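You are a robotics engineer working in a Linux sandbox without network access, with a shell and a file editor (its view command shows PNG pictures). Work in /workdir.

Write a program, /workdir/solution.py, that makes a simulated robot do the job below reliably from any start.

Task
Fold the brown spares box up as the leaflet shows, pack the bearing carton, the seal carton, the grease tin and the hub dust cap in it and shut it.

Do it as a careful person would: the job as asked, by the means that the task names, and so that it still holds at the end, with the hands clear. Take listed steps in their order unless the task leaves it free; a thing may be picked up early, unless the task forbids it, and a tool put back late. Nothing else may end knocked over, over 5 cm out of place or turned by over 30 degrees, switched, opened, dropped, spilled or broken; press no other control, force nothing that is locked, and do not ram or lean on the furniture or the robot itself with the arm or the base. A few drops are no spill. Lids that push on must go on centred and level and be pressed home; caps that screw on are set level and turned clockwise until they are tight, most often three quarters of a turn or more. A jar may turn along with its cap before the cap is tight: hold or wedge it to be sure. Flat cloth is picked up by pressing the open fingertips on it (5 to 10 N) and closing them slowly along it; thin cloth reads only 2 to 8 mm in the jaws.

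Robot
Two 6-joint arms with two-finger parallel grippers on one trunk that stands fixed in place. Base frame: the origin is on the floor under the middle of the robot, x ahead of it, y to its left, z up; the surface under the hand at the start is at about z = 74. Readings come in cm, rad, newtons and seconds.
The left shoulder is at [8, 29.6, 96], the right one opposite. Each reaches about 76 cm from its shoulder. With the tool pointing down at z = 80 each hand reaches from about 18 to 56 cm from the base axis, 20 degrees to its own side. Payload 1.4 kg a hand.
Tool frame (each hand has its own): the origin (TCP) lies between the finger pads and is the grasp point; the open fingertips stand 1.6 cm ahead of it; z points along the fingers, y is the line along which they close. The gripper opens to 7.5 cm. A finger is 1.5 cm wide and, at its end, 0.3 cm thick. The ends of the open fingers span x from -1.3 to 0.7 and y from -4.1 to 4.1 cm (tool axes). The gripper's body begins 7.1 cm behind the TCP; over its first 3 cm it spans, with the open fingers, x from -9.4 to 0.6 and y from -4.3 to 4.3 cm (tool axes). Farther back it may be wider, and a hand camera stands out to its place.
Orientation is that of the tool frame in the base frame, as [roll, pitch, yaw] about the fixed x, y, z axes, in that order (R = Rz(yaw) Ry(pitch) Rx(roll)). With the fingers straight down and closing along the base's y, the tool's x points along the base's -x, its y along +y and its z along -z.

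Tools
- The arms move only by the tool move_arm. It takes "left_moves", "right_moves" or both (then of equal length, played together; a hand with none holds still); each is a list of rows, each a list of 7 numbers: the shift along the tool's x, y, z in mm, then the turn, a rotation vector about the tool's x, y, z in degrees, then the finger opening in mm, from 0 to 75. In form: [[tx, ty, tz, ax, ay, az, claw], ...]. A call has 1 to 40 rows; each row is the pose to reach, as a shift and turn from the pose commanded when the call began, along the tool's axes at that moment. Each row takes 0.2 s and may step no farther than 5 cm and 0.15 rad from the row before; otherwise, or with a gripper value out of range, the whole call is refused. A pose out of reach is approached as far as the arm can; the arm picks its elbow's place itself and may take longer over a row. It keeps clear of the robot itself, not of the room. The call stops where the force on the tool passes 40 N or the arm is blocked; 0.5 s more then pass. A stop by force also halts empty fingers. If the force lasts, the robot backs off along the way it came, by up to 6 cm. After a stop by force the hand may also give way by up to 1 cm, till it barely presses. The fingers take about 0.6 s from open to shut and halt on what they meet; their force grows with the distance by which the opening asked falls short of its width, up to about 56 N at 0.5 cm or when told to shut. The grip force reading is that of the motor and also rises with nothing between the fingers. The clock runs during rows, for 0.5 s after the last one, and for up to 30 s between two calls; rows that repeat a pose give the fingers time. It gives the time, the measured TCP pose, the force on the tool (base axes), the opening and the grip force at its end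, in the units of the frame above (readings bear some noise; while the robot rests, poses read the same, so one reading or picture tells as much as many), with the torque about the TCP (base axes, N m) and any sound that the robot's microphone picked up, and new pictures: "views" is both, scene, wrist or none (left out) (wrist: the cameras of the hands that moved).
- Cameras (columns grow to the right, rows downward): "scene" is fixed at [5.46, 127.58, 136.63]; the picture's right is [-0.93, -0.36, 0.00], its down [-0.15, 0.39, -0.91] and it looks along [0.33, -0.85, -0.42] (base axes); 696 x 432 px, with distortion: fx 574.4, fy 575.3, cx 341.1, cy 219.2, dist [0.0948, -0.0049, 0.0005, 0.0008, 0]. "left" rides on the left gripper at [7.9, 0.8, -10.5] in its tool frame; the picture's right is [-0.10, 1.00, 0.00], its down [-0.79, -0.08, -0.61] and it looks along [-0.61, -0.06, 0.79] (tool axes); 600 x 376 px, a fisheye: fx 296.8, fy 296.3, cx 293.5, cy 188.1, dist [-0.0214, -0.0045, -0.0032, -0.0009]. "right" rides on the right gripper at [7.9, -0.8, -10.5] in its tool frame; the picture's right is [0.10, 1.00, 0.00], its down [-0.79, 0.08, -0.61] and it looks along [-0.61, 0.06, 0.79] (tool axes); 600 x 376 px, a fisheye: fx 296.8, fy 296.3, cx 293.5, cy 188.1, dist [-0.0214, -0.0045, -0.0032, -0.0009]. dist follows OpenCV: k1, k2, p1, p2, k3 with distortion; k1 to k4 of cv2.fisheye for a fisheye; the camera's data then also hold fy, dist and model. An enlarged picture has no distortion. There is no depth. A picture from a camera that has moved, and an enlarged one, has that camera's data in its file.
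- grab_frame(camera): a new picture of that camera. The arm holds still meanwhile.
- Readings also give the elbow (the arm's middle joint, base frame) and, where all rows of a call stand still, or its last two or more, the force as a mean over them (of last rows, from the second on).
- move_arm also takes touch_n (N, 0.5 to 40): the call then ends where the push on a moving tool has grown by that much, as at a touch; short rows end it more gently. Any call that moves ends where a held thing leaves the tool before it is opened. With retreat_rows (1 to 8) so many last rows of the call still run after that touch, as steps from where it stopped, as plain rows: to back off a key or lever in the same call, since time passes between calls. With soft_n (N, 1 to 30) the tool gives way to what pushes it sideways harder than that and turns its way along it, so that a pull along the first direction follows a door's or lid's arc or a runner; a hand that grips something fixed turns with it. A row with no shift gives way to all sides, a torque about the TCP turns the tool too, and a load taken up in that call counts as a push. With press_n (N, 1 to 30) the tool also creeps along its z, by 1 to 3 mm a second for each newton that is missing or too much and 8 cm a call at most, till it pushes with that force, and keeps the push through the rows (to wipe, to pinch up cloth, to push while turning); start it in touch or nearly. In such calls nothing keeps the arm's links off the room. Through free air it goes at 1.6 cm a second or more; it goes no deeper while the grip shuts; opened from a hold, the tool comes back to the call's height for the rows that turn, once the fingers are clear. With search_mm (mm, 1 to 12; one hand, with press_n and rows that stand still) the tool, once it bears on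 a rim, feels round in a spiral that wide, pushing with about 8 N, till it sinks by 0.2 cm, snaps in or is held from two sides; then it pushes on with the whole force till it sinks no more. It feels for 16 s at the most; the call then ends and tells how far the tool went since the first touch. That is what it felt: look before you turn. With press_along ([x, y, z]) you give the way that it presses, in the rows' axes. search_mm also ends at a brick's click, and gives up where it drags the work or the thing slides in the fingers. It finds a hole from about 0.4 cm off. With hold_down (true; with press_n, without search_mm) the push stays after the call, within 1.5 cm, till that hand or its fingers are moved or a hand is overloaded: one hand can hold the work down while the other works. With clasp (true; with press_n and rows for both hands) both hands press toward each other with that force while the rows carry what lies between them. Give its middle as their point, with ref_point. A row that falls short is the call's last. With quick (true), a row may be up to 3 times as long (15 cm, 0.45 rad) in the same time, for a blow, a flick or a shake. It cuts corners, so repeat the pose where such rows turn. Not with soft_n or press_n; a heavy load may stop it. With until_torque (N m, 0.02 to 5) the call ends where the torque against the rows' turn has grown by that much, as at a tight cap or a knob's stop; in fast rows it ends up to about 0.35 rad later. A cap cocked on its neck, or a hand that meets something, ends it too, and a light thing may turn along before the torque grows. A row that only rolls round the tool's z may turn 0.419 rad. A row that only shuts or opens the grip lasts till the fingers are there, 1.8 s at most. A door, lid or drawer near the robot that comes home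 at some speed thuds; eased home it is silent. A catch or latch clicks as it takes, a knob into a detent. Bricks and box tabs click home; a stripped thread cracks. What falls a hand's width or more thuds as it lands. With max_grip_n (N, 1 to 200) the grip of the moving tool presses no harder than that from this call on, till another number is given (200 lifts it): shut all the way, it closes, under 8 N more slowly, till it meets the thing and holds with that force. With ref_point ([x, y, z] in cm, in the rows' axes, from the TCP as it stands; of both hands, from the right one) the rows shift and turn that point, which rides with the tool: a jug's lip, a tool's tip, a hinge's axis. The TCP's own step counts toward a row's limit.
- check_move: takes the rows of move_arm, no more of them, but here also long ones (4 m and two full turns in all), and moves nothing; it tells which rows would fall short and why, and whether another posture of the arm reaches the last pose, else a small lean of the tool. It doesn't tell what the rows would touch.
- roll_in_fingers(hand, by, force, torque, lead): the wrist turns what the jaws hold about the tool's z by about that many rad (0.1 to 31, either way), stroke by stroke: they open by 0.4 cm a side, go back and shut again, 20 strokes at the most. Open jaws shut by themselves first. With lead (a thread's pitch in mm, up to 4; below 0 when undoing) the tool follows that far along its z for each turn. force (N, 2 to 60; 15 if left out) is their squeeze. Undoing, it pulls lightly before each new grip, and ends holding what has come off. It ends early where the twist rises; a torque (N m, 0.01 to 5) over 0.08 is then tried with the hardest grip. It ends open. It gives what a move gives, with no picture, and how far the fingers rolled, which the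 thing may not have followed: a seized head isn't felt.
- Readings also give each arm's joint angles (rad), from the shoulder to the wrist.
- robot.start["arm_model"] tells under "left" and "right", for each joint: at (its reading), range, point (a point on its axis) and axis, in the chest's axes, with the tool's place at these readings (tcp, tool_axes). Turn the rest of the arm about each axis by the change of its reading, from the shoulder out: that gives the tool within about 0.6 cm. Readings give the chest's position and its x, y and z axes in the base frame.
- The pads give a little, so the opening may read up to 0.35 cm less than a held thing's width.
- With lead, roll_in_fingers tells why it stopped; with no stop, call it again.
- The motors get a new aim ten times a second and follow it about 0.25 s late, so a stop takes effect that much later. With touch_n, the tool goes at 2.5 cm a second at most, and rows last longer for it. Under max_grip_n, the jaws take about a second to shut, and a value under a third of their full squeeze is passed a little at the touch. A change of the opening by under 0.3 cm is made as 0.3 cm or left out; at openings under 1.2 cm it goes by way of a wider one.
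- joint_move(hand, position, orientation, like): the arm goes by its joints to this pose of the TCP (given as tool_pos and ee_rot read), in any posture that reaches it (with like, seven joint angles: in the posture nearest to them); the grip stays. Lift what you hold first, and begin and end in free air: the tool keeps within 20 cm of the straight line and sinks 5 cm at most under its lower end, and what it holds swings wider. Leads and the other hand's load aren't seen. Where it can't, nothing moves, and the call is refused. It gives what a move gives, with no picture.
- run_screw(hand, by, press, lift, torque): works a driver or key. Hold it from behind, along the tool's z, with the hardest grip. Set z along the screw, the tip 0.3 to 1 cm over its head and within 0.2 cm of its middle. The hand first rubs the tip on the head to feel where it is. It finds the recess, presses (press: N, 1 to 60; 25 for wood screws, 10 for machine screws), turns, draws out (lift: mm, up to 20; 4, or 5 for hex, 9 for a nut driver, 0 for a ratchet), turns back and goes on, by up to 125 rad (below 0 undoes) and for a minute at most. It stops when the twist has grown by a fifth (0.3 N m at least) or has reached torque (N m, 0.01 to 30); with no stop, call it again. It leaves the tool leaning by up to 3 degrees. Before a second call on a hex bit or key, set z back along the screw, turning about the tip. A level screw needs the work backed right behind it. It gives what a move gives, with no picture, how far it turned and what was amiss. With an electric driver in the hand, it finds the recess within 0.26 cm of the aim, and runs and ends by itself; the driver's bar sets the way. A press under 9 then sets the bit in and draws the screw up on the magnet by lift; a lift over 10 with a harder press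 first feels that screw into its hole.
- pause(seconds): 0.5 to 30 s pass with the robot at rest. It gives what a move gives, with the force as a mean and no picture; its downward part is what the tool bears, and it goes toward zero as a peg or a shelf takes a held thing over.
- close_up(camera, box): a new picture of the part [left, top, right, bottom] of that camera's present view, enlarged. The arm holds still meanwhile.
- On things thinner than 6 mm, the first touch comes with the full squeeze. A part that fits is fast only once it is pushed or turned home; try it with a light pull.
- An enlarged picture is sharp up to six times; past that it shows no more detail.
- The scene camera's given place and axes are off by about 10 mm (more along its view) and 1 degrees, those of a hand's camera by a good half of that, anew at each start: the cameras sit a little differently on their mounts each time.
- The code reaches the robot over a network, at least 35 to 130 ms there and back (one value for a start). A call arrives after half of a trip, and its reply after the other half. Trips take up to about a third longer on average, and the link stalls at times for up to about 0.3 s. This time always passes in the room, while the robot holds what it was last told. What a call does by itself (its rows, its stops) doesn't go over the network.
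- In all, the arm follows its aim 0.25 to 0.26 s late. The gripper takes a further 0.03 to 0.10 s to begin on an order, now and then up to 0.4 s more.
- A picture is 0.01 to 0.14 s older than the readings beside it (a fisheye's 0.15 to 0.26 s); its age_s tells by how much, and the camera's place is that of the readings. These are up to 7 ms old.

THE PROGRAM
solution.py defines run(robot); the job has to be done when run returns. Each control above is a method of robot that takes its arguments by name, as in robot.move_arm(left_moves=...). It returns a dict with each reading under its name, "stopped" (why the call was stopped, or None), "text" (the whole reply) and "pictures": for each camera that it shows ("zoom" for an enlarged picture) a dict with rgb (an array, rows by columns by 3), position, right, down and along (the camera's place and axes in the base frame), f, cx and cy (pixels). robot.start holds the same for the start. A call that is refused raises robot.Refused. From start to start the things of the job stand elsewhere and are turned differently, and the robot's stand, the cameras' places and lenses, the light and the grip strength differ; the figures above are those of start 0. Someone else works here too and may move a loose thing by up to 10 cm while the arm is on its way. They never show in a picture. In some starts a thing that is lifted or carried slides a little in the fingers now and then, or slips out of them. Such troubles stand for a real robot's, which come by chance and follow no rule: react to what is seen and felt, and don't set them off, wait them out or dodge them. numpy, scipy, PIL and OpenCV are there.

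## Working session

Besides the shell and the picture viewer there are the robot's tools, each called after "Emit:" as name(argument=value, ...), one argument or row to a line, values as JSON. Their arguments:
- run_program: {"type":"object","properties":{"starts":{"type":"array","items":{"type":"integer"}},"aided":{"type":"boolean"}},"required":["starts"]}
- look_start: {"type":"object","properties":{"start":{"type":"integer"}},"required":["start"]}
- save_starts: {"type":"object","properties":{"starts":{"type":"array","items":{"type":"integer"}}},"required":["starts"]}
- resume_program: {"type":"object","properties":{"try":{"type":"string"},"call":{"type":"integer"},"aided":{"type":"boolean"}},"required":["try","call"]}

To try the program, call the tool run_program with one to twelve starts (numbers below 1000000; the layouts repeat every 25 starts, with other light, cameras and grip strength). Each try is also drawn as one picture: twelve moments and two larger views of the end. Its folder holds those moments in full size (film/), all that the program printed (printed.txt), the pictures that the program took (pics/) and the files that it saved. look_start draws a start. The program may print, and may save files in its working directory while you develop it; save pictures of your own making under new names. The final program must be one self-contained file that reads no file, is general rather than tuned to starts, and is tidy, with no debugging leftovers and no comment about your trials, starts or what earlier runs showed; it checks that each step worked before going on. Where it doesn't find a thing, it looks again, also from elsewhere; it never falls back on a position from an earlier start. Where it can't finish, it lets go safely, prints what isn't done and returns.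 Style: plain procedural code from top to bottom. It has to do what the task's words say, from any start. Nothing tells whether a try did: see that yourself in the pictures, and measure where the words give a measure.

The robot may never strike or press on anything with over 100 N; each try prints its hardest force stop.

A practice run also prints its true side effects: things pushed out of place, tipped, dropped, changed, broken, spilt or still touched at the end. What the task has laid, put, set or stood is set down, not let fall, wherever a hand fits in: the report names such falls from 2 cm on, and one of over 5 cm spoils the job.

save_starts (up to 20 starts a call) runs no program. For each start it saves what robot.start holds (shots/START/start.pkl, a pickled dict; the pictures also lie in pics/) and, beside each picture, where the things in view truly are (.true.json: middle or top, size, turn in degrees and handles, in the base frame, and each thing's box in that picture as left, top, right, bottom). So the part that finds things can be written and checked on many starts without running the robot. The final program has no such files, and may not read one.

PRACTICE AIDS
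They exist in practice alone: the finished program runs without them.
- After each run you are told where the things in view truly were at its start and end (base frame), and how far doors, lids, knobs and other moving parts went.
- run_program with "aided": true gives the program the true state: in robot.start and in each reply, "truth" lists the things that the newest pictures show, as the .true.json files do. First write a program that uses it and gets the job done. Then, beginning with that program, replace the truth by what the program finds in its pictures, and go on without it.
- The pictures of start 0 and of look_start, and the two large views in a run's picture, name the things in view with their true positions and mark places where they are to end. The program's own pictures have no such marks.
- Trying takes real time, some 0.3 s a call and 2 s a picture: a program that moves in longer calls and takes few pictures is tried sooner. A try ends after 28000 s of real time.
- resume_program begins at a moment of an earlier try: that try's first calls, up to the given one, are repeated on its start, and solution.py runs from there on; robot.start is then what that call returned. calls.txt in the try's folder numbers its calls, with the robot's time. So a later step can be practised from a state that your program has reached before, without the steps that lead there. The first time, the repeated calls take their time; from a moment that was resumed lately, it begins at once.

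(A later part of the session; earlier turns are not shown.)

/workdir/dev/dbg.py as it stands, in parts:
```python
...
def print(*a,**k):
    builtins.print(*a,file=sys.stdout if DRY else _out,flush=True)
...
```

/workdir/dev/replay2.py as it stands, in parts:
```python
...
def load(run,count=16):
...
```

```bash
cd /workdir; for r in 4015 4022; do grep -B34 'out of reach\.$' runs/073_start$r/out.txt | cut -c1-260 | head -22; echo ------; done; dev/L 073_start4015 345 358; sed -n 1085,1183p solution.py
```

```text
    (263) ear: box 40.3,4.2,164 nBe=161 | l tip(7.9 5.5 3.7) F(-0 1 -1) o0.21
  ear near front ear left -1 152
    (269) ear: box 40.3,4.2,164 nFe=152 | l tip(7.4 -6.0 3.7) F(-1 0 1) o0.21
  ear far front ear left 1 152
    (275) ear: box 40.4,4.2,164 fFe=152 | l tip(-6.7 -5.3 3.9) F(-1 0 1) o0.2
[281] t671 the ears: 40.3,4.8,165 err 0.1,-0.1,-0.4 sh 0.99 nFe=87(89) fFe=87(89) nBe=97(94) fBe=-22(-22)
    check left [-0.1  0.1  0. ] gain 330
  ear far back ear right 1 162
    (291) ear: box 40.4,4.2,164 fBe=159 fS=87 | r tip(-7.5 4.7 3.8) F(-0 -1 0) o0.22
[297] t720 the ears: 40.2,4.7,164 err 0.0,-0.3,-0.7 sh 0.98 nFe=87(89) fFe=87(89) nBe=97(94) fBe=97(94)
    check left [-0.2  0.   0.1] gain 357
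    (311) front up: box 40.5,4.4,164 nFe=90 fFe=90 fBe=93 F=90 inn=17 | l tip(-0.0 -8.5 9.3) F(0 3 4) o0.28
[317] t770 the front wall: 40.3,5.0,165 err 0.0,-0.2,-0.4 sh 0.98 F=43(44) inn=52(50)
    check left [-0.1  0.   0.2] gain 99
cut short: stopped in row 18 (left hand): the held thing left the tool; the commanded pose is now the measured one
    (328) pinched: box 40.5,4.4,164 fBe=93 F=90 top=58 inn=122 | l tip(4.4 -9.0 2.1) F(0 -0 -7) o0.83
  ~ 332 heard: click, click
    (333) cycle 7.5: box 40.5,4.4,164 fBe=93 F=90 top=83 inn=97 | l tip(-5.7 -8.9 5.2) F(-0 0 -25) o1.34
    (336) cycle 7: box 40.5,4.4,164 nFe=90 fFe=90 fBe=93 F=90 top=87 inn=93 | l tip(-5.7 -8.8 5.2) F(-0 0 -25) o1.31
    (339) cycle 6: box 40.5,4.4,164 fBe=93 F=90 top=90 inn=90 | l tip(-5.7 -8.9 5.2) F(-0 0 -25) o1.3
[348] t830 the front wall: 40.4,5.0,165 err 0.1,-0.1,-0.1 sh 0.98 F=90(90) inn=96(90)
  way near side left [0, 1] -15 4 4.0
------
  ear near back ear left -1 162
    (276) ear: box 40.6,4.7,165 tilt 1 nBe=160 | l tip(8.1 6.0 3.8) F(-1 -0 0) o0.2
  ear near front ear left -1 152
    (282) ear: box 40.9,4.7,164 nFe=152 nBe=94 inn=21 | l tip(7.4 -5.9 3.5) F(-1 0 2) o0.2
  ear far front ear left 1 152
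    (288) ear: box 41.0,4.6,164 fFe=152 fS=87 inn=21 | l tip(-6.7 -5.2 4.0) F(-1 1 -1) o0.2
[294] t694 the ears: 40.7,4.4,164 err 0.3,-0.2,-0.6 sh 0.97 nFe=87(89) fFe=88(89) nBe=97(94) fBe=-24(-22)
    check left [-0.4  0.1  0.4] gain 1284
  ear far back ear right 1 162
    (304) ear: box 41.0,4.6,164 nBe=94 fBe=161 fS=87 inn=21 | r tip(-7.3 4.6 3.9) F(0 -0 0) o0.2
[310] t742 the ears: 40.6,4.4,164 err 0.2,-0.2,-0.6 sh 0.98 nFe=87(89) fFe=88(89) nBe=97(94) fBe=96(94)
    check left [-0.2  0.3  0.2] gain 1230
    (324) front up: box 41.3,5.1,165 nBe=93 fBe=90 fS=87 F=88 inn=21 | l tip(-0.3 -8.9 10.1) F(0 4 2) o0.2
[330] t790 the front wall: 41.0,4.8,165 err 0.3,-0.2,-0.6 sh 0.97 F=37(42) inn=63(56)
    check left [-0.3 -0.2  0.2] gain 954
    (341) pinched: box 41.3,5.1,165 nBe=93 fBe=90 fS=88 F=91 top=57 inn=123 | l tip(4.3 -9.0 2.4) F(0 -0 -9) o0.8
  ~ 345 heard: click, click
    (346) cycle 7.5: box 41.4,5.2,165 nBe=93 fBe=90 F=90 top=82 inn=97 | l tip(-5.9 -8.9 5.1) F(1 0 -24) o1.32
    (349) cycle 7: box 41.3,5.2,165 nFe=90 nBe=93 fBe=90 F=90 top=85 inn=94 | l tip(-5.9 -9.0 5.0) F(1 -0 -24) o1.3
    (352) cycle 6: box 41.3,5.2,165 nBe=93 fBe=90 F=90 top=90 inn=90 | l tip(-5.9 -9.2 5.0) F(1 0 -24) o1.3
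[359] t848 the front wall: 41.0,4.9,165 err 0.2,-0.2,-0.6 sh 0.98 F=88(90) inn=96(91)
  way near side left [0, 1] -15 4 3.9
------
345 t827 l 0 tip 4.0 -9.2 9.9 aim 4.0 -8.8 10.1 rot -0 -0 0 F -6 0 -2 o 2.99 q 0.40 0.95 1.04 1.45 1.49 0.10 
346 t830 l 14 tip 9.2 -4.8 24.5 aim 9.2 -4.8 24.6 rot -0 -0 0 F -6 1 4 o 2.99 q 0.56 0.04 1.69 1.09 1.32 -0.64 
349 t836 r 15 tip 1.0 45.2 23.7 aim 0.9 44.7 24.0 rot 1 -1 -0 F 7 -2 -4 o 0.0 q -0.37 0.06 1.72 1.42 1.59 -0.03 
350 t840 l 16 tip -8.8 -1.8 8.7 aim -8.9 -1.7 8.5 rot -0 -0 0 F 15 -1 0 o 3.49 q 0.43 1.08 0.73 1.28 1.01 -1.40 
352 t843 l 9 tip -8.6 0.1 3.7 aim -8.7 0.0 3.4 rot 0 0 -0 F -3 -0 4 o 0.21 q 0.48 1.10 0.90 1.07 1.01 -1.36 
353 t848 l 20 tip -9.2 0.9 3.9 aim -8.6 0.0 3.4 rot 1 1 -0 F 1 2 8 o 0.21 q 0.05 0.26 2.41 0.07 1.15 -0.66 
354 t850 l 5 tip -9.2 0.8 3.9 aim -9.0 -2.5 7.8 rot 1 1 -0 F -0 0 0 o 3.01 q 0.05 0.26 2.41 0.07 1.15 -0.66 
355 t851 l 6 tip -9.3 -2.6 6.2 aim -9.5 -1.3 7.3 rot 0 1 1 F 1 2 -4 o 4.51 q -0.03 0.09 2.48 0.18 1.12 -0.73 
356 t853 l 5 tip -9.2 -2.8 11.3 aim -9.5 -1.3 12.3 rot 1 1 1 F 1 2 -4 o 4.51 q -0.03 -0.05 2.38 0.42 1.12 -0.73 
357 t854 l 0 tip -10.3 -1.1 13.5 aim -9.5 -1.3 12.3 rot 2 2 0 F 3 -3 -1 o 4.51 q -0.02 -0.05 2.29 0.47 1.12 -0.73 
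358 t857 l 13 tip 4.3 -7.5 24.6 aim 4.3 -7.5 24.6 rot 0 0 -0 F -2 -0 -4 o 4.51 q 0.57 -0.51 2.11 1.15 1.54 0.02 
# ---------------------------------------------------------------- hand poses in the box frame

def aim_at(at, along, camera, point=(0, 0, 1.6)):
    """Pose of a tool that points along a way, its camera to one side and its point at a place (all box frame)."""
    z = unit(along)
    x = unit(camera - np.dot(camera, z) * z)
    return box_frame() @ pose(at, np.column_stack([x, BOX["mirror"] * np.cross(z, x), z])) @ pose(-np.asarray(point, float))


def slant(toward, degrees):
    """A way that leans from straight down toward a level way."""
    return np.sin(np.radians(degrees)) * unit(toward) - np.cos(np.radians(degrees)) * Z


def astride(way, at, tilt, point=(0, 0, 1.6)):
    """Pose of jaws that close across a crease, the fingers tilted outward over it and leaning along it."""
    along = slant(way["out"], tilt) * np.cos(np.radians(way["lean"])) + way["toward"] * np.sin(np.radians(way["lean"]))
    return aim_at(at + way["shift"] * way["toward"], along, -way["toward"], point)


def inner_tip(way, width):
    """The middle of the rounded end of the finger that is on the floor panel's side, in the tool frame."""
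    side = -np.sign(astride(way, 0 * Z, 0)[:3, 1] @ from_box(way["out"]))
    return np.array([0.5 * np.sign(way["lean"]), side * (width / 2 + 0.16), 1.44])


def outer_tip(way, width):
    return inner_tip(way, width) * [1, -1, 1]


def on_panel(name, angle, inside):
    """The point so far inside the free edge of a panel that is folded by the angle."""
    panel, angles = PANELS[name], dict.fromkeys(PANELS, 0.0)
    angles[name] = angle
    return carry(panel_frames(angles)[name], panel["crease"] + (panel["length"] - inside) * panel["out"])


def box_dots(but=None):
    frames = panel_frames(BOX["angles"])
    return np.vstack([carry(box_frame() @ frames[name], panel["dots"]) for name, panel in PANELS.items() if name != but])


def room(hand, tool, dots):
    """How well a pose suits an arm: the least of its margins to joint ends, the robot's body, the table and the dots."""
    q = solve(hand, tool)
    balls = np.vstack([HAND_BALLS, (-8.4, 0, -5.2, 1.5)])
    link = about(Z, -SIDE[hand] * np.degrees(q[0])) @ about(Y, np.degrees(sum(q[1:4]))) @ Z
    centres = np.vstack([carry(tool, balls[:, :3]), carry(tool, [-4.4, 0, -16.63]) - 7.4 * link])
    radii = np.r_[balls[:, 3], 3.5]
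    body = np.hypot(np.maximum(centres[:, 0] - BODY_FRONT, 0), np.maximum(centres[:, 2] - BODY_TOP, 0)) - radii
    things = cdist(centres, dots).min(1) - radii
    return min(25 * (slack(q) - 0.05), body.min() - 2, 5 * (np.min(centres[:, 2] - radii) - TABLE - 0.4), 4 * (things.min() - 0.4))


def best_way(name, spots, places, leans, press=0):
    """The hand, its side, lean and place along a crease that leave the most room at the spots (point, tilt) and can press."""
    out, best = PANELS[name]["out"], dict(margin=-99, score=-99)
    shifts = [box_frame(place) @ inverse(box_frame()) for place in places]
    dots = [carry(shift, box_dots(name)) for shift in shifts]
    aside = 4 if name.endswith("side") else 2 if name == "inner wall" else 3.5
    for hand, toward, lean, shift in product(HANDS, (np.cross(out, Z), np.cross(Z, out)), leans, (0, aside, -aside)):
        way = dict(hand=hand, out=out, toward=toward, lean=lean, shift=shift)
        q = joint_angles(hand, astride(way, *spots[-1]))
        cost, margin = 0.04 * abs(lean) + 0.1 * abs(shift) + 0.7 * give(hand, q, 1.6 * Z, -press * Z)[1], 6
        for (at, tilt), i in product(spots, range(len(places))):
            if margin - cost > best["score"]:
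                margin = min(margin, room(hand, shifts[i] @ astride(way, at, tilt), dots[i]))
        if margin - cost > best["score"]:
            best = dict(way, margin=margin, score=margin - cost)
    return best


def come_over(way, tool, grip):
    """Send the other hand to its rest, bring this one to a pose over the box and see that the box is still there."""
    if way.get("margin", 0) < -3:
        raise Failed("the panel is out of reach")
    to_rest(OTHER[way["hand"]])
    swing(way["hand"], tool, grip, rest=2)
    check_box(way["hand"])


def expect_card(hand):
    if not 0.08 < opening(hand) < 0.9:
        raise Failed(f"the {hand} hand missed the card")


def hold_down(hand, at, force, along, camera, check=False):
    """Press the shut fingertips on a point of the box and leave them there."""
    tool = aim_at(np.asarray(at, float), along, camera)
    swing(hand, raised(tool, 8), 0, rest=2)
    if check:
        check_box(hand)
    go({hand: [raised(tool, 1)]})
    go({hand: [tool] + [(tool, 0, -share * force * Z) for share in (0.3, 0.6, 1)]}, speed=4)


def let_go(hand):
    tool = ARM[hand]["aim"]
    go({hand: [(tool, 0, 0 * Z), raised(tool, 1), raised(backed(tool, 7), 1)]})
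```

```bash
cd /workdir; python3 - <<'E'
import pickle
for r,ns in (('4015',(353,354,355)),('4022',(364,365,366))):
    d=pickle.load(open(f'runs/073_start{r}/log.pkl','rb'))
    for e in d['log']:
        if e['n'] in ns and 'text' in e['r']:
            t=e['r']['text']; print(r,e['n'],[l for l in t.split('\n') if not l.startswith(('right_','left_w','left_t','chest','left_f','left_e'))]); print('   ',[[round(x,1) for x in row] for row in e['args'].get('left_moves',[])][-6:])
E
grep -c 'out of reach' runs/06[2378]_start*/out.txt runs/07[23]_start*/out.txt | grep -v ':0'; grep -h -A1 "front wall: .* F=\(8\|9\)" runs/07[23]_start*/out.txt | grep way | sort | uniq -c
```

```text
4015 353 ['time_s: 847.6', 'left_mean force: [1.47, -1.27, 7.09]', 'left_opening: 0.21', 'left_joint angles: [0.051, 0.257, 0.0, 2.407, 0.068, 1.148, -0.656]', "left joints allow a turn about the tool's z of: [1.396, -2.967]"]
    [[136.3, -153.6, -92.8, -29.6, -3.4, -45.2, 0.0], [144.4, -167.3, -96.5, -31.5, -3.7, -48.4, 0.0], [152.5, -181.1, -100.3, -33.5, -4.0, -51.7, 0.0], [158.3, -187.0, -87.7, -31.5, -3.3, -53.0, 0.0], [158.3, -187.0, -87.7, -31.5, -3.3, -53.0, 0.0], [158.3, -187.0, -87.7, -31.5, -3.3, -53.0, 0.0]]
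4015 354 ['time_s: 849.5', 'left_opening: 3.01', 'left_joint angles: [0.054, 0.255, 0.0, 2.407, 0.068, 1.147, -0.656]', "left hand out of reach, approached as far as the arm can: row 1 (row 1: the arm can't take that pose from this posture; short by 0.0 cm and 0.052 rad)", "left joints allow a turn about the tool's z of: [1.396, -2.793]"]
    [[-0.0, 0.0, -0.0, -0.0, -0.0, -0.0, 30.0], [-8.6, -2.0, -20.2, 0.4, -1.5, 1.5, 30.0], [-13.9, 1.6, -33.8, -0.1, -2.1, 1.9, 30.0], [-17.3, 3.9, -47.2, -0.5, -2.4, 2.1, 30.0], [-17.2, 3.8, -59.9, -0.6, -2.4, 2.2, 30.0]]
4015 355 ['time_s: 851.3', 'left_opening: 4.51', 'left_joint angles: [-0.03, 0.093, 0.0, 2.478, 0.176, 1.122, -0.728]', "left joints allow a turn about the tool's z of: [1.222, -2.967]"]
    [[-7.5, 4.7, -5.6, -0.4, -1.3, 0.6, 45.1], [-7.5, 4.7, -5.6, -0.4, -1.3, 0.6, 45.1], [-3.8, 1.9, -15.2, -0.2, -0.8, 0.4, 45.1], [-4.3, 2.0, -25.3, -0.2, -0.9, 0.4, 45.1], [-7.9, 4.5, -36.0, -0.6, -1.2, 0.6, 45.1], [-8.1, 4.4, -46.2, -0.7, -1.2, 0.7, 45.1]]
4022 364 ['time_s: 865.7', 'left_mean force: [1.32, -0.86, 7.54]', 'left_opening: 0.2', 'left_joint angles: [0.044, 0.243, 0.0, 2.414, 0.051, 1.183, -0.672]', "left joints allow a turn about the tool's z of: [1.396, -2.967]"]
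    [[136.7, -161.8, -88.8, -29.6, -2.6, -46.1, 0.0], [144.6, -176.2, -92.2, -31.5, -2.8, -49.4, 0.0], [152.6, -190.6, -95.7, -33.5, -3.0, -52.7, 0.0], [158.0, -196.9, -82.9, -31.4, -2.3, -54.0, 0.0], [158.0, -196.9, -82.9, -31.4, -2.3, -54.0, 0.0], [158.0, -196.9, -82.9, -31.4, -2.3, -54.0, 0.0]]
4022 365 ['time_s: 867.1', 'left_opening: 3.0', 'left_joint angles: [0.045, 0.241, 0.0, 2.414, 0.051, 1.183, -0.674]', "left hand out of reach, approached as far as the arm can: row 1 (row 1: the arm can't take that pose from this posture; short by 0.0 cm and 0.07 rad)", "left joints allow a turn about the tool's z of: [1.396, -2.967]"]
    [[-0.0, 0.0, -0.0, 0.0, 0.0, 0.0, 30.0], [-7.9, -2.4, -20.3, 0.7, -1.5, 1.5, 30.0], [-12.3, 1.2, -33.6, 0.3, -2.0, 1.7, 30.0], [-16.3, 4.7, -47.2, -0.2, -2.4, 2.0, 30.0], [-15.8, 4.9, -59.8, -0.2, -2.3, 2.0, 30.0]]
4022 366 ['time_s: 868.9', 'left_opening: 4.5', 'left_joint angles: [-0.035, 0.073, 0.0, 2.503, 0.147, 1.155, -0.742]', "left joints allow a turn about the tool's z of: [1.222, -2.967]"]
    [[-7.4, 4.7, -5.6, -0.3, -1.3, 0.5, 45.0], [-7.4, 4.7, -5.6, -0.3, -1.3, 0.5, 45.0], [-2.2, 1.0, -15.0, 0.1, -0.7, 0.3, 45.0], [-1.4, 0.6, -24.9, 0.1, -0.6, 0.2, 45.0], [-4.7, 3.4, -35.5, -0.2, -0.9, 0.4, 45.0], [-6.8, 5.2, -46.1, -0.4, -1.1, 0.6, 45.0]]
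runs/062_start19/out.txt:1
runs/067_start2019/out.txt:1
runs/068_start3015/out.txt:1
runs/073_start4015/out.txt:1
runs/073_start4022/out.txt:1
      1   way near side left [0, 1] -15 4 3.8
      3   way near side left [0, 1] -15 4 3.9
      4   way near side left [0, 1] -15 4 4.0
      4   way near side left [0, 1] -15 4 4.1
      1   way near side right [0, 1] -15 4 3.9
      1   way near side right [0, 1] -15 4 4.1
```

Emit:
run_program(
  starts=[6000,6001,6004,6006,6007,6010,6012,6013,6015,6017,6019,6022],
  aided=false,
)

```text
start 6000: the program ran to its end; ended at 1486 s after 618 calls; force stops 0; side effects: none; picture: runs/074_start6000/film.png
truly, at the start (base frame, cm): brown spares box middle [43.2, 15.9, 74.1], turned 174.0 degrees; bearing carton middle [41.0, 52.7, 75.0], turned -101.0 degrees; brown spares box inside top [43.2, 15.7, 74.3], turned 174.0 degrees; seal carton middle [52.1, 57.4, 74.9], turned -134.0 degrees; grease tin middle [68.9, -26.5, 75.1], turned -9.0 degrees; hub dust cap middle [63.0, -16.4, 75.1], turned 166.0 degrees; brown spares box right lid wing middle [30.6, -6.5, 74.1], turned to 0.0 degrees (shut 90.0, open 0.0); brown spares box right back ear middle [30.8, 5.3, 74.1], turned to 0.0 degrees (shut 90.0, open 0.0); brown spares box right front ear middle [33.1, 28.7, 74.1], turned to -0.0 degrees (shut 90.0, open 0.0); brown spares box lid middle [40.9, -7.1, 74.1], turned to 0.0 degrees (shut 90.0, open 0.0); brown spares box back wall middle [42.0, 4.1, 74.1], turned to -0.0 degrees (shut 90.0, open 0.0); brown spares box right side middle [31.9, 17.0, 74.1], turned to 0.0 degrees (shut 90.0, open 0.0); brown spares box front wall middle [44.3, 27.6, 74.1], turned to -0.0 degrees (shut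 90.0, open 0.0); brown spares box wall top middle [44.6, 30.6, 74.1], turned to -0.0 degrees (shut 90.0, open 0.0); brown spares box lid flap middle [39.8, -17.9, 74.1], turned to 0.0 degrees (shut 90.0, open 0.0); brown spares box inner wall middle [44.9, 33.5, 74.1], turned to -0.0 degrees (shut 90.0, open 0.0)
truly, at the end (base frame, cm): brown spares box middle [39.6, 2.7, 74.1], turned -158.0 degrees; bearing carton middle [41.0, 7.5, 75.3], turned -158.0 degrees; seal carton middle [34.4, 4.7, 75.2], turned 113.0 degrees; brown spares box wall top middle [36.2, 10.9, 79.5], turned to 88.1 degrees (shut 90.0, open 0.0); brown spares box front wall middle [36.0, 11.2, 76.8], turned to 89.5 degrees (shut 90.0, open 0.0); brown spares box left front ear middle [41.5, 13.1, 76.8], turned to 89.6 degrees (shut 90.0, open 0.0); brown spares box inner wall middle [36.3, 10.6, 76.9], turned to 91.4 degrees (shut 90.0, open 0.0); brown spares box lid flap middle [36.5, 10.2, 77.3], turned to 87.1 degrees (shut 90.0, open 0.0); brown spares box right back ear middle [37.6, -7.6, 76.8], turned to 89.5 degrees (shut 90.0, open 0.0); brown spares box back wall middle [43.1, -5.8, 76.8], turned to 87.6 degrees (shut 90.0, open 0.0); brown spares box lid middle [39.8, 2.1, 79.4], turned to 92.4 degrees (shut 90.0, open 0.0); brown spares box left lid wing middle [47.2, 5.5, 77.4], turned to 92.6 degrees (shut 90.0, open 0.0); brown spares box left side middle [47.6, 6.1, 76.8], turned to 89.9 degrees (shut 90.0, open 0.0); brown spares box right lid wing middle [32.1, -0.7, 77.4], turned to 90.8 degrees (shut 90.0, open 0.0); brown spares box right side middle [31.5, -0.6, 76.8], turned to 89.3 degrees (shut 90.0, open 0.0)
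truly, parts that move: brown spares box right lid wing turns from 90 (shut) to 0 (open) degrees: 0 at the start, 0 to 154.4 on the way, 90.8 at the end; brown spares box right back ear turns from 90 (shut) to 0 (open) degrees: 0 at the start, -28.2 to 160.8 on the way, 89.5 at the end; brown spares box right front ear turns from 90 (shut) to 0 (open) degrees: -0 at the start, -27.8 to 152.7 on the way, 89.6 at the end; brown spares box lid turns from 90 (shut) to 0 (open) degrees: 0 at the start, -0.3 to 92.4 on the way, 92.4 at the end; brown spares box back wall turns from 90 (shut) to 0 (open) degrees: -0 at the start, -1.3 to 90.6 on the way, 87.6 at the end; brown spares box right side turns from 90 (shut) to 0 (open) degrees: 0 at the start, 0 to 148.3 on the way, 89.3 at the end; brown spares box front wall turns from 90 (shut) to 0 (open) degrees: -0 at the start, -0.4 to 90.6 on the way, 89.5 at the end; brown spares box wall top turns from 90 (shut) to 0 (open) degrees: -0 at the start, -2.4 to 90.2 on the way, 88.1 at the end
Trying again: the hub dust cap slipped out of the fingers.
Trying again: the right hand missed the card.
The box is folded, packed and shut.

start 6001: the program ran to its end; ended at 1346 s after 543 calls; force stops 0; side effects: none; picture: runs/074_start6001/film.png
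truly, at the start (base frame, cm): brown spares box middle [42.2, -10.9, 74.1], turned 27.0 degrees; bearing carton middle [32.6, 29.3, 75.0], turned 118.0 degrees; brown spares box inside top [42.1, -10.7, 74.3], turned 27.0 degrees; seal carton middle [55.0, 20.8, 74.9], turned -18.0 degrees; grease tin middle [31.3, -33.2, 75.1], turned 98.0 degrees; hub dust cap middle [66.8, -37.1, 75.1], turned -113.0 degrees; brown spares box lid middle [31.9, 9.8, 74.1], turned to 0.0 degrees (shut 90.0, open 0.0); brown spares box back wall middle [36.9, -0.3, 74.1], turned to -0.0 degrees (shut 90.0, open 0.0); brown spares box left lid wing middle [22.5, 5.5, 74.1], turned to 0.0 degrees (shut 90.0, open 0.0); brown spares box right lid wing middle [40.9, 14.7, 74.1], turned to 0.0 degrees (shut 90.0, open 0.0); brown spares box lid flap middle [27.0, 19.5, 74.1], turned to 0.0 degrees (shut 90.0, open 0.0); brown spares box left side middle [32.1, -15.9, 74.1], turned to 0.0 degrees (shut 90.0, open 0.0); brown spares box left back ear middle [26.8, -5.4, 74.1], turned to 0.0 degrees (shut 90.0, open 0.0); brown spares box right back ear middle [47.1, 4.7, 74.1], turned to 0.0 degrees (shut 90.0, open 0.0); brown spares box left front ear middle [37.3, -26.4, 74.1], turned to -0.0 degrees (shut 90.0, open 0.0); brown spares box front wall middle [47.5, -21.5, 74.1], turned to -0.0 degrees (shut 90.0, open 0.0)
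truly, at the end (base frame, cm): brown spares box middle [39.3, -2.4, 74.1], turned -21.0 degrees; brown spares box inside top [39.4, -2.3, 74.3], turned -21.0 degrees; brown spares box wall top middle [36.2, -10.7, 79.5], turned to 88.5 degrees (shut 90.0, open 0.0); brown spares box front wall middle [36.0, -11.0, 76.8], turned to 89.5 degrees (shut 90.0, open 0.0); brown spares box inner wall middle [36.3, -10.4, 76.9], turned to 91.5 degrees (shut 90.0, open 0.0); brown spares box lid flap middle [36.4, -10.0, 77.0], turned to 86.0 degrees (shut 90.0, open 0.0); brown spares box left back ear middle [37.1, 7.9, 76.8], turned to 89.6 degrees (shut 90.0, open 0.0); brown spares box back wall middle [42.6, 6.2, 76.8], turned to 87.7 degrees (shut 90.0, open 0.0); brown spares box lid middle [39.6, -1.8, 79.3], turned to 93.0 degrees (shut 90.0, open 0.0); brown spares box left lid wing middle [31.8, 0.8, 77.3], turned to 90.4 degrees (shut 90.0, open 0.0); brown spares box right side middle [47.4, -5.5, 76.8], turned to 89.7 degrees (shut 90.0, open 0.0); brown spares box left side middle [31.2, 0.7, 76.8], turned to 89.4 degrees (shut 90.0, open 0.0)
truly, parts that move: brown spares box lid turns from 90 (shut) to 0 (open) degrees: 0 at the start, -1.2 to 93 on the way, 93 at the end; brown spares box back wall turns from 90 (shut) to 0 (open) degrees: -0 at the start, -3.1 to 90.6 on the way, 87.7 at the end; brown spares box left lid wing turns from 90 (shut) to 0 (open) degrees: 0 at the start, 0 to 153.6 on the way, 90.4 at the end; brown spares box right lid wing turns from 90 (shut) to 0 (open) degrees: 0 at the start, 0 to 157 on the way, 92.2 at the end; brown spares box lid flap turns from 90 (shut) to 0 (open) degrees: 0 at the start, -13.8 to 110.9 on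 the way, 86 at the end; brown spares box left side turns from 90 (shut) to 0 (open) degrees: 0 at the start, 0 to 150.2 on the way, 89.4 at the end; brown spares box left back ear turns from 90 (shut) to 0 (open) degrees: 0 at the start, -36.2 to 160.3 on the way, 89.6 at the end; brown spares box right back ear turns from 90 (shut) to 0 (open) degrees: 0 at the start, -46.3 to 160.5 on the way, 89.5 at the end
The box is folded, packed and shut.

start 6004: the program ran to its end; ended at 1282 s after 517 calls; force stops 0; side effects: none; picture: runs/074_start6004/film.png
truly, at the start (base frame, cm): brown spares box middle [51.7, -13.9, 74.1], turned 41.0 degrees; bearing carton middle [54.9, 41.8, 75.0], turned -15.0 degrees; brown spares box inside top [51.6, -13.8, 74.3], turned 41.0 degrees; seal carton middle [42.3, 23.2, 74.9], turned -16.0 degrees; grease tin middle [51.6, -50.5, 75.1], turned 145.0 degrees; hub dust cap middle [34.0, -32.0, 75.1], turned -75.0 degrees; brown spares box left back ear middle [35.5, -12.5, 74.1], turned to 0.0 degrees (shut 90.0, open 0.0); brown spares box left side middle [43.2, -21.4, 74.1], turned to 0.0 degrees (shut 90.0, open 0.0); brown spares box back wall middle [43.9, -5.0, 74.1], turned to -0.0 degrees (shut 90.0, open 0.0); brown spares box left lid wing middle [28.5, -3.1, 74.1], turned to 0.0 degrees (shut 90.0, open 0.0); brown spares box left front ear middle [51.0, -30.2, 74.1], turned to -0.0 degrees (shut 90.0, open 0.0); brown spares box lid middle [36.5, 3.5, 74.1], turned to 0.0 degrees (shut 90.0, open 0.0); brown spares box front wall middle [59.5, -22.8, 74.1], turned to -0.0 degrees (shut 90.0, open 0.0); brown spares box right back ear middle [52.4, 2.4, 74.1], turned to 0.0 degrees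 (shut 90.0, open 0.0); brown spares box wall top middle [61.5, -25.0, 74.1], turned to -0.0 degrees (shut 90.0, open 0.0); brown spares box right side middle [60.2, -6.4, 74.1], turned to 0.0 degrees (shut 90.0, open 0.0)
truly, at the end (base frame, cm): brown spares box middle [39.3, -2.2, 74.1], turned -24.0 degrees; brown spares box wall top middle [35.7, -10.3, 79.5], turned to 89.1 degrees (shut 90.0, open 0.0); brown spares box front wall middle [35.6, -10.6, 76.8], turned to 89.5 degrees (shut 90.0, open 0.0); brown spares box right front ear middle [40.9, -12.6, 76.8], turned to 89.6 degrees (shut 90.0, open 0.0); brown spares box inner wall middle [35.8, -9.9, 76.8], turned to 90.4 degrees (shut 90.0, open 0.0); brown spares box lid flap middle [36.0, -9.5, 77.2], turned to 87.0 degrees (shut 90.0, open 0.0); brown spares box left back ear middle [37.6, 8.2, 76.8], turned to 89.5 degrees (shut 90.0, open 0.0); brown spares box back wall middle [43.0, 6.3, 76.8], turned to 87.6 degrees (shut 90.0, open 0.0); brown spares box left lid wing middle [31.9, 1.5, 77.4], turned to 90.3 degrees (shut 90.0, open 0.0); brown spares box lid middle [39.6, -1.5, 79.4], turned to 92.4 degrees (shut 90.0, open 0.0); brown spares box left side middle [31.3, 1.3, 76.8], turned to 89.3 degrees (shut 90.0, open 0.0); brown spares box right lid wing middle [46.9, -5.2, 77.4], turned to 92.0 degrees (shut 90.0, open 0.0); brown spares box right side middle [47.2, -5.7, 76.8], turned to 90.2 degrees (shut 90.0, open 0.0)
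truly, parts that move: brown spares box left back ear turns from 90 (shut) to 0 (open) degrees: 0 at the start, -41 to 161.3 on the way, 89.5 at the end; brown spares box left side turns from 90 (shut) to 0 (open) degrees: 0 at the start, 0 to 151.6 on the way, 89.3 at the end; brown spares box back wall turns from 90 (shut) to 0 (open) degrees: -0 at the start, -1.4 to 90.6 on the way, 87.6 at the end; brown spares box left lid wing turns from 90 (shut) to 0 (open) degrees: 0 at the start, 0 to 153.3 on the way, 90.3 at the end; brown spares box left front ear turns from 90 (shut) to 0 (open) degrees: -0 at the start, -40.6 to 152.1 on the way, 89.6 at the end; brown spares box lid turns from 90 (shut) to 0 (open) degrees: 0 at the start, -1.4 to 92.4 on the way, 92.4 at the end; brown spares box front wall turns from 90 (shut) to 0 (open) degrees: -0 at the start, -0.4 to 90.6 on the way, 89.5 at the end; brown spares box right back ear turns from 90 (shut) to 0 (open) degrees: 0 at the start, -45.6 to 159.3 on the way, 89.5 at the end
The box is folded, packed and shut.

start 6006: the program ran to its end; ended at 1311 s after 535 calls; force stops 0; side effects: none; picture: runs/074_start6006/film.png
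truly, at the start (base frame, cm): brown spares box middle [47.0, -9.5, 74.1], turned 6.0 degrees; bearing carton middle [27.1, 23.2, 75.0], turned 175.0 degrees; brown spares box inside top [47.0, -9.3, 74.3], turned 6.0 degrees; seal carton middle [71.0, 26.6, 74.9], turned -118.0 degrees; grease tin middle [44.8, -43.1, 75.1], turned -4.0 degrees; hub dust cap middle [30.3, -32.7, 75.1], turned -163.0 degrees; brown spares box left back ear middle [34.6, 1.1, 74.1], turned to 0.0 degrees (shut 90.0, open 0.0); brown spares box left lid wing middle [34.5, 12.8, 74.1], turned to 0.0 degrees (shut 90.0, open 0.0); brown spares box left front ear middle [37.0, -22.3, 74.1], turned to -0.0 degrees (shut 90.0, open 0.0); brown spares box left side middle [35.8, -10.6, 74.1], turned to 0.0 degrees (shut 90.0, open 0.0); brown spares box back wall middle [45.9, 2.3, 74.1], turned to -0.0 degrees (shut 90.0, open 0.0); brown spares box lid middle [44.7, 13.5, 74.1], turned to 0.0 degrees (shut 90.0, open 0.0); brown spares box front wall middle [48.2, -21.3, 74.1], turned to -0.0 degrees (shut 90.0, open 0.0); brown spares box wall top middle [48.5, -24.2, 74.1], turned to -0.0 degrees (shut 90.0, open 0.0); brown spares box inner wall middle [48.8, -27.2, 74.1], turned to -0.0 degrees (shut 90.0, open 0.0); brown spares box lid flap middle [43.7, 24.3, 74.1], turned to 0.0 degrees (shut 90.0, open 0.0)
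truly, at the end (base frame, cm): brown spares box middle [38.5, -2.7, 74.1], turned -24.0 degrees; brown spares box wall top middle [34.9, -10.7, 79.5], turned to 88.5 degrees (shut 90.0, open 0.0); brown spares box front wall middle [34.8, -11.0, 76.8], turned to 89.5 degrees (shut 90.0, open 0.0); brown spares box inner wall middle [35.1, -10.4, 76.9], turned to 90.9 degrees (shut 90.0, open 0.0); brown spares box lid flap middle [35.3, -10.0, 77.2], turned to 87.1 degrees (shut 90.0, open 0.0); brown spares box left back ear middle [36.9, 7.8, 76.8], turned to 89.5 degrees (shut 90.0, open 0.0); brown spares box back wall middle [42.3, 5.8, 76.8], turned to 87.6 degrees (shut 90.0, open 0.0); brown spares box left lid wing middle [31.2, 1.0, 77.4], turned to 90.8 degrees (shut 90.0, open 0.0); brown spares box lid middle [38.8, -2.0, 79.4], turned to 92.4 degrees (shut 90.0, open 0.0); brown spares box left side middle [30.6, 0.9, 76.8], turned to 89.3 degrees (shut 90.0, open 0.0); brown spares box right lid wing middle [46.1, -5.6, 77.4], turned to 91.9 degrees (shut 90.0, open 0.0); brown spares box right side middle [46.4, -6.2, 76.8], turned to 90.1 degrees (shut 90.0, open 0.0)
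truly, parts that move: brown spares box left back ear turns from 90 (shut) to 0 (open) degrees: 0 at the start, -34.3 to 162 on the way, 89.5 at the end; brown spares box left lid wing turns from 90 (shut) to 0 (open) degrees: 0 at the start, 0 to 154.7 on the way, 90.8 at the end; brown spares box left front ear turns from 90 (shut) to 0 (open) degrees: -0 at the start, -33.8 to 152.1 on the way, 89.6 at the end; brown spares box left side turns from 90 (shut) to 0 (open) degrees: 0 at the start, 0 to 149.8 on the way, 89.3 at the end; brown spares box back wall turns from 90 (shut) to 0 (open) degrees: -0 at the start, -1.3 to 90.5 on the way, 87.6 at the end; brown spares box lid turns from 90 (shut) to 0 (open) degrees: 0 at the start, -0.2 to 92.4 on the way, 92.4 at the end; brown spares box front wall turns from 90 (shut) to 0 (open) degrees: -0 at the start, -0.2 to 90.5 on the way, 89.5 at the end; brown spares box wall top turns from 90 (shut) to 0 (open) degrees: -0 at the start, -2.2 to 90.5 on the way, 88.5 at the end
The box is folded, packed and shut.

start 6007: the program ran to its end; ended at 1322 s after 525 calls; force stops 0; side effects: none; picture: runs/074_start6007/film.png
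truly, at the start (base frame, cm): brown spares box middle [51.9, 11.9, 74.1], turned 174.0 degrees; bearing carton middle [36.9, 47.5, 75.0], turned -178.0 degrees; brown spares box inside top [51.9, 11.7, 74.3], turned 174.0 degrees; seal carton middle [65.8, 36.4, 74.9], turned 129.0 degrees; grease tin middle [37.4, -26.7, 75.1], turned -14.0 degrees; hub dust cap middle [26.2, 1.2, 75.1], turned -16.0 degrees; brown spares box right lid wing middle [39.3, -10.4, 74.1], turned to 0.0 degrees (shut 90.0, open 0.0); brown spares box right back ear middle [39.5, 1.3, 74.1], turned to 0.0 degrees (shut 90.0, open 0.0); brown spares box lid middle [49.6, -11.1, 74.1], turned to 0.0 degrees (shut 90.0, open 0.0); brown spares box back wall middle [50.7, 0.1, 74.1], turned to -0.0 degrees (shut 90.0, open 0.0); brown spares box lid flap middle [48.5, -21.9, 74.1], turned to 0.0 degrees (shut 90.0, open 0.0); brown spares box right front ear middle [41.8, 24.7, 74.1], turned to -0.0 degrees (shut 90.0, open 0.0); brown spares box right side middle [40.7, 13.0, 74.1], turned to 0.0 degrees (shut 90.0, open 0.0); brown spares box left lid wing middle [59.8, -12.5, 74.1], turned to 0.0 degrees (shut 90.0, open 0.0); brown spares box front wall middle [53.1, 23.7, 74.1], turned to -0.0 degrees (shut 90.0, open 0.0); brown spares box wall top middle [53.4, 26.6, 74.1], turned to -0.0 degrees (shut 90.0, open 0.0)
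truly, at the end (base frame, cm): brown spares box middle [39.4, 3.1, 74.1], turned -157.0 degrees; brown spares box inside top [39.5, 3.0, 74.3], turned -157.0 degrees; seal carton middle [34.1, 5.2, 75.2], turned 23.0 degrees; brown spares box wall top middle [35.9, 11.3, 79.5], turned to 88.0 degrees (shut 90.0, open 0.0); brown spares box front wall middle [35.8, 11.6, 76.8], turned to 89.5 degrees (shut 90.0, open 0.0); brown spares box left front ear middle [41.2, 13.5, 76.8], turned to 89.6 degrees (shut 90.0, open 0.0); brown spares box inner wall middle [36.1, 10.9, 76.9], turned to 91.6 degrees (shut 90.0, open 0.0); brown spares box lid flap middle [36.2, 10.5, 77.3], turned to 87.1 degrees (shut 90.0, open 0.0); brown spares box right back ear middle [37.6, -7.3, 76.8], turned to 89.5 degrees (shut 90.0, open 0.0); brown spares box back wall middle [43.1, -5.4, 76.8], turned to 87.6 degrees (shut 90.0, open 0.0); brown spares box lid middle [39.7, 2.5, 79.5], turned to 92.3 degrees (shut 90.0, open 0.0); brown spares box left side middle [47.3, 6.6, 76.8], turned to 90.3 degrees (shut 90.0, open 0.0); brown spares box right lid wing middle [32.0, -0.4, 77.4], turned to 89.8 degrees (shut 90.0, open 0.0); brown spares box right side middle [31.4, -0.3, 76.8], turned to 89.3 degrees (shut 90.0, open 0.0)
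truly, parts that move: brown spares box right lid wing turns from 90 (shut) to 0 (open) degrees: 0 at the start, 0 to 152.4 on the way, 89.8 at the end; brown spares box right back ear turns from 90 (shut) to 0 (open) degrees: 0 at the start, -29.2 to 161.5 on the way, 89.5 at the end; brown spares box lid turns from 90 (shut) to 0 (open) degrees: 0 at the start, -0.8 to 92.3 on the way, 92.3 at the end; brown spares box back wall turns from 90 (shut) to 0 (open) degrees: -0 at the start, -1.2 to 90.6 on the way, 87.6 at the end; brown spares box lid flap turns from 90 (shut) to 0 (open) degrees: 0 at the start, -15 to 107.4 on the way, 87.1 at the end; brown spares box right front ear turns from 90 (shut) to 0 (open) degrees: -0 at the start, -28.7 to 151.8 on the way, 89.6 at the end; brown spares box right side turns from 90 (shut) to 0 (open) degrees: 0 at the start, 0 to 148.4 on the way, 89.3 at the end; brown spares box left lid wing turns from 90 (shut) to 0 (open) degrees: 0 at the start, 0 to 158.2 on the way, 92.8 at the end
The box is folded, packed and shut.

start 6010: the program ran to its end; ended at 1340 s after 533 calls; force stops 0; side effects: none; picture: runs/074_start6010/film.png
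truly, at the start (base frame, cm): brown spares box middle [42.0, 8.6, 74.1], turned 19.0 degrees; bearing carton middle [31.8, 48.5, 75.0], turned 52.0 degrees; brown spares box inside top [41.9, 8.7, 74.3], turned 19.0 degrees; seal carton middle [52.9, 36.5, 74.9], turned 179.0 degrees; grease tin middle [66.2, -22.8, 75.1], turned 162.0 degrees; hub dust cap middle [46.9, -35.6, 75.1], turned -52.0 degrees; brown spares box lid flap middle [31.1, 40.7, 74.1], turned to 0.0 degrees (shut 90.0, open 0.0); brown spares box lid middle [34.6, 30.5, 74.1], turned to 0.0 degrees (shut 90.0, open 0.0); brown spares box right lid wing middle [44.2, 34.1, 74.1], turned to 0.0 degrees (shut 90.0, open 0.0); brown spares box left lid wing middle [24.7, 27.5, 74.1], turned to 0.0 degrees (shut 90.0, open 0.0); brown spares box back wall middle [38.2, 19.8, 74.1], turned to -0.0 degrees (shut 90.0, open 0.0); brown spares box right back ear middle [48.9, 23.3, 74.1], turned to 0.0 degrees (shut 90.0, open 0.0)
truly, at the end (base frame, cm): brown spares box middle [40.0, -2.1, 74.1], turned -23.0 degrees; seal carton middle [37.7, 2.8, 75.2], turned 158.0 degrees; brown spares box wall top middle [36.5, -10.2, 79.5], turned to 88.7 degrees (shut 90.0, open 0.0); brown spares box front wall middle [36.4, -10.5, 76.8], turned to 89.5 degrees (shut 90.0, open 0.0); brown spares box inner wall middle [36.7, -9.9, 76.9], turned to 90.8 degrees (shut 90.0, open 0.0); brown spares box lid flap middle [36.9, -9.4, 77.2], turned to 87.0 degrees (shut 90.0, open 0.0); brown spares box left back ear middle [38.2, 8.3, 76.8], turned to 89.6 degrees (shut 90.0, open 0.0); brown spares box back wall middle [43.6, 6.5, 76.8], turned to 87.6 degrees (shut 90.0, open 0.0); brown spares box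 lid middle [40.3, -1.4, 79.4], turned to 92.5 degrees (shut 90.0, open 0.0); brown spares box left lid wing middle [32.6, 1.5, 77.4], turned to 90.2 degrees (shut 90.0, open 0.0); brown spares box left side middle [32.0, 1.3, 76.8], turned to 89.3 degrees (shut 90.0, open 0.0); brown spares box right lid wing middle [47.6, -4.9, 77.4], turned to 92.6 degrees (shut 90.0, open 0.0); brown spares box right side middle [48.0, -5.4, 76.8], turned to 89.6 degrees (shut 90.0, open 0.0)
truly, parts that move: brown spares box lid flap turns from 90 (shut) to 0 (open) degrees: 0 at the start, -14.6 to 110.6 on the way, 87 at the end; brown spares box lid turns from 90 (shut) to 0 (open) degrees: 0 at the start, -0.7 to 92.5 on the way, 92.5 at the end; brown spares box right lid wing turns from 90 (shut) to 0 (open) degrees: 0 at the start, 0 to 157.3 on the way, 92.6 at the end; brown spares box left lid wing turns from 90 (shut) to 0 (open) degrees: 0 at the start, 0 to 153 on the way, 90.2 at the end; brown spares box back wall turns from 90 (shut) to 0 (open) degrees: -0 at the start, -1.2 to 90.6 on the way, 87.6 at the end; brown spares box right back ear turns from 90 (shut) to 0 (open) degrees: 0 at the start, -39.3 to 159.9 on the way, 89.5 at the end; brown spares box left back ear turns from 90 (shut) to 0 (open) degrees: 0 at the start, -30.3 to 161.2 on the way, 89.6 at the end; brown spares box left side turns from 90 (shut) to 0 (open) degrees: 0 at the start, 0 to 149 on the way, 89.3 at the end
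The box is folded, packed and shut.

start 6012: the program ran to its end; ended at 1481 s after 598 calls; force stops 0; side effects: none; picture: runs/074_start6012/film.png
truly, at the start (base frame, cm): brown spares box middle [48.2, -1.3, 74.1], turned -164.0 degrees; bearing carton middle [75.2, 20.9, 75.0], turned 149.0 degrees; brown spares box inside top [48.2, -1.5, 74.3], turned -164.0 degrees; seal carton middle [33.9, 28.2, 74.9], turned -29.0 degrees; grease tin middle [27.4, -10.5, 75.1], turned -91.0 degrees; hub dust cap middle [32.6, -43.8, 75.1], turned -32.0 degrees; brown spares box right back ear middle [40.6, -15.7, 74.1], turned to 0.0 degrees (shut 90.0, open 0.0); brown spares box right side middle [37.3, -4.4, 74.1], turned to 0.0 degrees (shut 90.0, open 0.0); brown spares box right lid wing middle [44.7, -26.7, 74.1], turned to 0.0 degrees (shut 90.0, open 0.0); brown spares box back wall middle [51.4, -12.7, 74.1], turned to -0.0 degrees (shut 90.0, open 0.0); brown spares box lid middle [54.5, -23.5, 74.1], turned to 0.0 degrees (shut 90.0, open 0.0); brown spares box right front ear middle [34.1, 6.9, 74.1], turned to -0.0 degrees (shut 90.0, open 0.0); brown spares box left back ear middle [62.3, -9.5, 74.1], turned to 0.0 degrees (shut 90.0, open 0.0); brown spares box lid flap middle [57.5, -34.0, 74.1], turned to 0.0 degrees (shut 90.0, open 0.0); brown spares box front wall middle [45.0, 10.1, 74.1], turned to -0.0 degrees (shut 90.0, open 0.0); brown spares box left lid wing middle [64.5, -21.1, 74.1], turned to 0.0 degrees (shut 90.0, open 0.0)
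truly, at the end (base frame, cm): brown spares box middle [39.3, 1.9, 74.1], turned -154.0 degrees; bearing carton middle [40.0, 7.1, 75.3], turned 115.0 degrees; brown spares box inside top [39.4, 1.7, 74.3], turned -154.0 degrees; brown spares box wall top middle [35.5, 9.8, 79.5], turned to 88.2 degrees (shut 90.0, open 0.0); brown spares box left front ear middle [40.6, 12.3, 76.8], turned to 89.6 degrees (shut 90.0, open 0.0); brown spares box front wall middle [35.3, 10.1, 76.8], turned to 89.5 degrees (shut 90.0, open 0.0); brown spares box inner wall middle [35.6, 9.5, 76.9], turned to 91.2 degrees (shut 90.0, open 0.0); brown spares box lid flap middle [35.8, 9.1, 77.3], turned to 87.1 degrees (shut 90.0, open 0.0); brown spares box right back ear middle [38.0, -8.6, 76.8], turned to 89.5 degrees (shut 90.0, open 0.0); brown spares box back wall middle [43.3, -6.5, 76.8], turned to 87.6 degrees (shut 90.0, open 0.0); brown spares box right lid wing middle [32.1, -2.0, 77.4], turned to 91.2 degrees (shut 90.0, open 0.0); brown spares box right side middle [31.5, -1.9, 76.8], turned to 89.3 degrees (shut 90.0, open 0.0); brown spares box lid middle [39.6, 1.2, 79.5], turned to 92.3 degrees (shut 90.0, open 0.0); brown spares box left lid wing middle [46.8, 5.1, 77.4], turned to 91.9 degrees (shut 90.0, open 0.0); brown spares box left side middle [47.1, 5.6, 76.8], turned to 90.2 degrees (shut 90.0, open 0.0)
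truly, parts that move: brown spares box right back ear turns from 90 (shut) to 0 (open) degrees: 0 at the start, -34.1 to 161.1 on the way, 89.5 at the end; brown spares box right side turns from 90 (shut) to 0 (open) degrees: 0 at the start, 0 to 150.1 on the way, 89.3 at the end; brown spares box right lid wing turns from 90 (shut) to 0 (open) degrees: 0 at the start, 0 to 155.1 on the way, 91.2 at the end; brown spares box back wall turns from 90 (shut) to 0 (open) degrees: -0 at the start, -1.6 to 90.5 on the way, 87.6 at the end; brown spares box lid turns from 90 (shut) to 0 (open) degrees: 0 at the start, -0.3 to 92.3 on the way, 92.3 at the end; brown spares box right front ear turns from 90 (shut) to 0 (open) degrees: -0 at the start, -33.6 to 151.8 on the way, 89.6 at the end; brown spares box left back ear turns from 90 (shut) to 0 (open) degrees: 0 at the start, -43.2 to 154.1 on the way, 89.5 at the end; brown spares box lid flap turns from 90 (shut) to 0 (open) degrees: 0 at the start, -16.7 to 105 on the way, 87.1 at the end
The box is folded, packed and shut.

start 6013: the program ran to its end; ended at 1372 s after 548 calls; force stops 0; side effects: none; picture: runs/074_start6013/film.png
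truly, at the start (base frame, cm): brown spares box middle [37.8, -10.6, 74.1], turned -32.0 degrees; bearing carton middle [35.9, 19.7, 75.0], turned -155.0 degrees; brown spares box inside top [37.9, -10.5, 74.3], turned -32.0 degrees; seal carton middle [36.1, 29.4, 74.9], turned 132.0 degrees; grease tin middle [64.6, -38.7, 75.1], turned 145.0 degrees; hub dust cap middle [61.4, -56.7, 75.1], turned 11.0 degrees; brown spares box inner wall middle [28.4, -25.7, 74.1], turned to -0.0 degrees (shut 90.0, open 0.0); brown spares box left back ear middle [34.4, 5.3, 74.1], turned to 0.0 degrees (shut 90.0, open 0.0); brown spares box wall top middle [29.9, -23.2, 74.1], turned to -0.0 degrees (shut 90.0, open 0.0); brown spares box left side middle [28.2, -4.7, 74.1], turned to 0.0 degrees (shut 90.0, open 0.0); brown spares box front wall middle [31.5, -20.7, 74.1], turned to -0.0 degrees (shut 90.0, open 0.0); brown spares box right front ear middle [41.2, -26.6, 74.1], turned to -0.0 degrees (shut 90.0, open 0.0); brown spares box left front ear middle [22.0, -14.7, 74.1], turned to -0.0 degrees (shut 90.0, open 0.0); brown spares box left lid wing middle [41.4, 14.7, 74.1], turned to 0.0 degrees (shut 90.0, open 0.0); brown spares box back wall middle [44.0, -0.6, 74.1], turned to -0.0 degrees (shut 90.0, open 0.0); brown spares box right side middle [47.4, -16.6, 74.1], turned to 0.0 degrees (shut 90.0, open 0.0)
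truly, at the end (base frame, cm): brown spares box middle [38.9, -2.5, 74.1], turned -23.0 degrees; brown spares box inside top [38.9, -2.3, 74.3], turned -23.0 degrees; brown spares box wall top middle [35.4, -10.6, 79.5], turned to 88.4 degrees (shut 90.0, open 0.0); brown spares box front wall middle [35.3, -10.9, 76.8], turned to 89.5 degrees (shut 90.0, open 0.0); brown spares box inner wall middle [35.6, -10.3, 76.9], turned to 91.2 degrees (shut 90.0, open 0.0); brown spares box lid flap middle [35.7, -9.9, 77.2], turned to 87.0 degrees (shut 90.0, open 0.0); brown spares box left back ear middle [37.0, 7.9, 76.8], turned to 89.6 degrees (shut 90.0, open 0.0); brown spares box back wall middle [42.5, 6.1, 76.8], turned to 87.6 degrees (shut 90.0, open 0.0); brown spares box lid middle [39.2, -1.8, 79.4], turned to 92.4 degrees (shut 90.0, open 0.0); brown spares box left lid wing middle [31.5, 1.1, 77.4], turned to 90.1 degrees (shut 90.0, open 0.0); brown spares box left side middle [30.9, 0.9, 76.8], turned to 89.3 degrees (shut 90.0, open 0.0); brown spares box right lid wing middle [46.5, -5.3, 77.4], turned to 91.8 degrees (shut 90.0, open 0.0); brown spares box right side middle [46.9, -5.9, 76.8], turned to 89.6 degrees (shut 90.0, open 0.0)
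truly, parts that move: brown spares box inner wall turns from 90 (shut) to 0 (open) degrees: -0 at the start, -0.1 to 130.9 on the way, 91.2 at the end; brown spares box left back ear turns from 90 (shut) to 0 (open) degrees: 0 at the start, -32.9 to 161.4 on the way, 89.6 at the end; brown spares box wall top turns from 90 (shut) to 0 (open) degrees: -0 at the start, -1.7 to 89.7 on the way, 88.4 at the end; brown spares box left side turns from 90 (shut) to 0 (open) degrees: 0 at the start, 0 to 149.4 on the way, 89.3 at the end; brown spares box front wall turns from 90 (shut) to 0 (open) degrees: -0 at the start, -0.4 to 90.6 on the way, 89.5 at the end; brown spares box right front ear turns from 90 (shut) to 0 (open) degrees: -0 at the start, -41.5 to 151.5 on the way, 89.6 at the end; brown spares box left front ear turns from 90 (shut) to 0 (open) degrees: -0 at the start, -32.5 to 152 on the way, 89.6 at the end; brown spares box left lid wing turns from 90 (shut) to 0 (open) degrees: 0 at the start, 0 to 152.9 on the way, 90.1 at the end
The box is folded, packed and shut.

start 6015: the program ran to its end; ended at 1348 s after 549 calls; force stops 0; side effects: none; picture: runs/074_start6015/film.png
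truly, at the start (base frame, cm): brown spares box middle [46.9, -5.4, 74.1], turned 152.0 degrees; bearing carton middle [28.8, 15.1, 75.0], turned -101.0 degrees; brown spares box inside top [46.8, -5.5, 74.3], turned 152.0 degrees; seal carton middle [65.2, 27.4, 74.9], turned 41.0 degrees; grease tin middle [56.9, -32.7, 75.1], turned -66.0 degrees; hub dust cap middle [56.3, -54.0, 75.1], turned 125.0 degrees; brown spares box right side middle [36.9, -0.1, 74.1], turned to 0.0 degrees (shut 90.0, open 0.0); brown spares box right back ear middle [31.4, -10.5, 74.1], turned to 0.0 degrees (shut 90.0, open 0.0); brown spares box right front ear middle [42.4, 10.3, 74.1], turned to -0.0 degrees (shut 90.0, open 0.0); brown spares box lid flap middle [30.9, -35.4, 74.1], turned to 0.0 degrees (shut 90.0, open 0.0); brown spares box back wall middle [41.3, -15.8, 74.1], turned to -0.0 degrees (shut 90.0, open 0.0); brown spares box front wall middle [52.4, 5.1, 74.1], turned to -0.0 degrees (shut 90.0, open 0.0); brown spares box right lid wing middle [26.8, -21.3, 74.1], turned to 0.0 degrees (shut 90.0, open 0.0); brown spares box wall top middle [53.8, 7.7, 74.1], turned to -0.0 degrees (shut 90.0, open 0.0); brown spares box inner wall middle [55.2, 10.3, 74.1], turned to -0.0 degrees (shut 90.0, open 0.0); brown spares box lid middle [36.0, -25.8, 74.1], turned to 0.0 degrees (shut 90.0, open 0.0)
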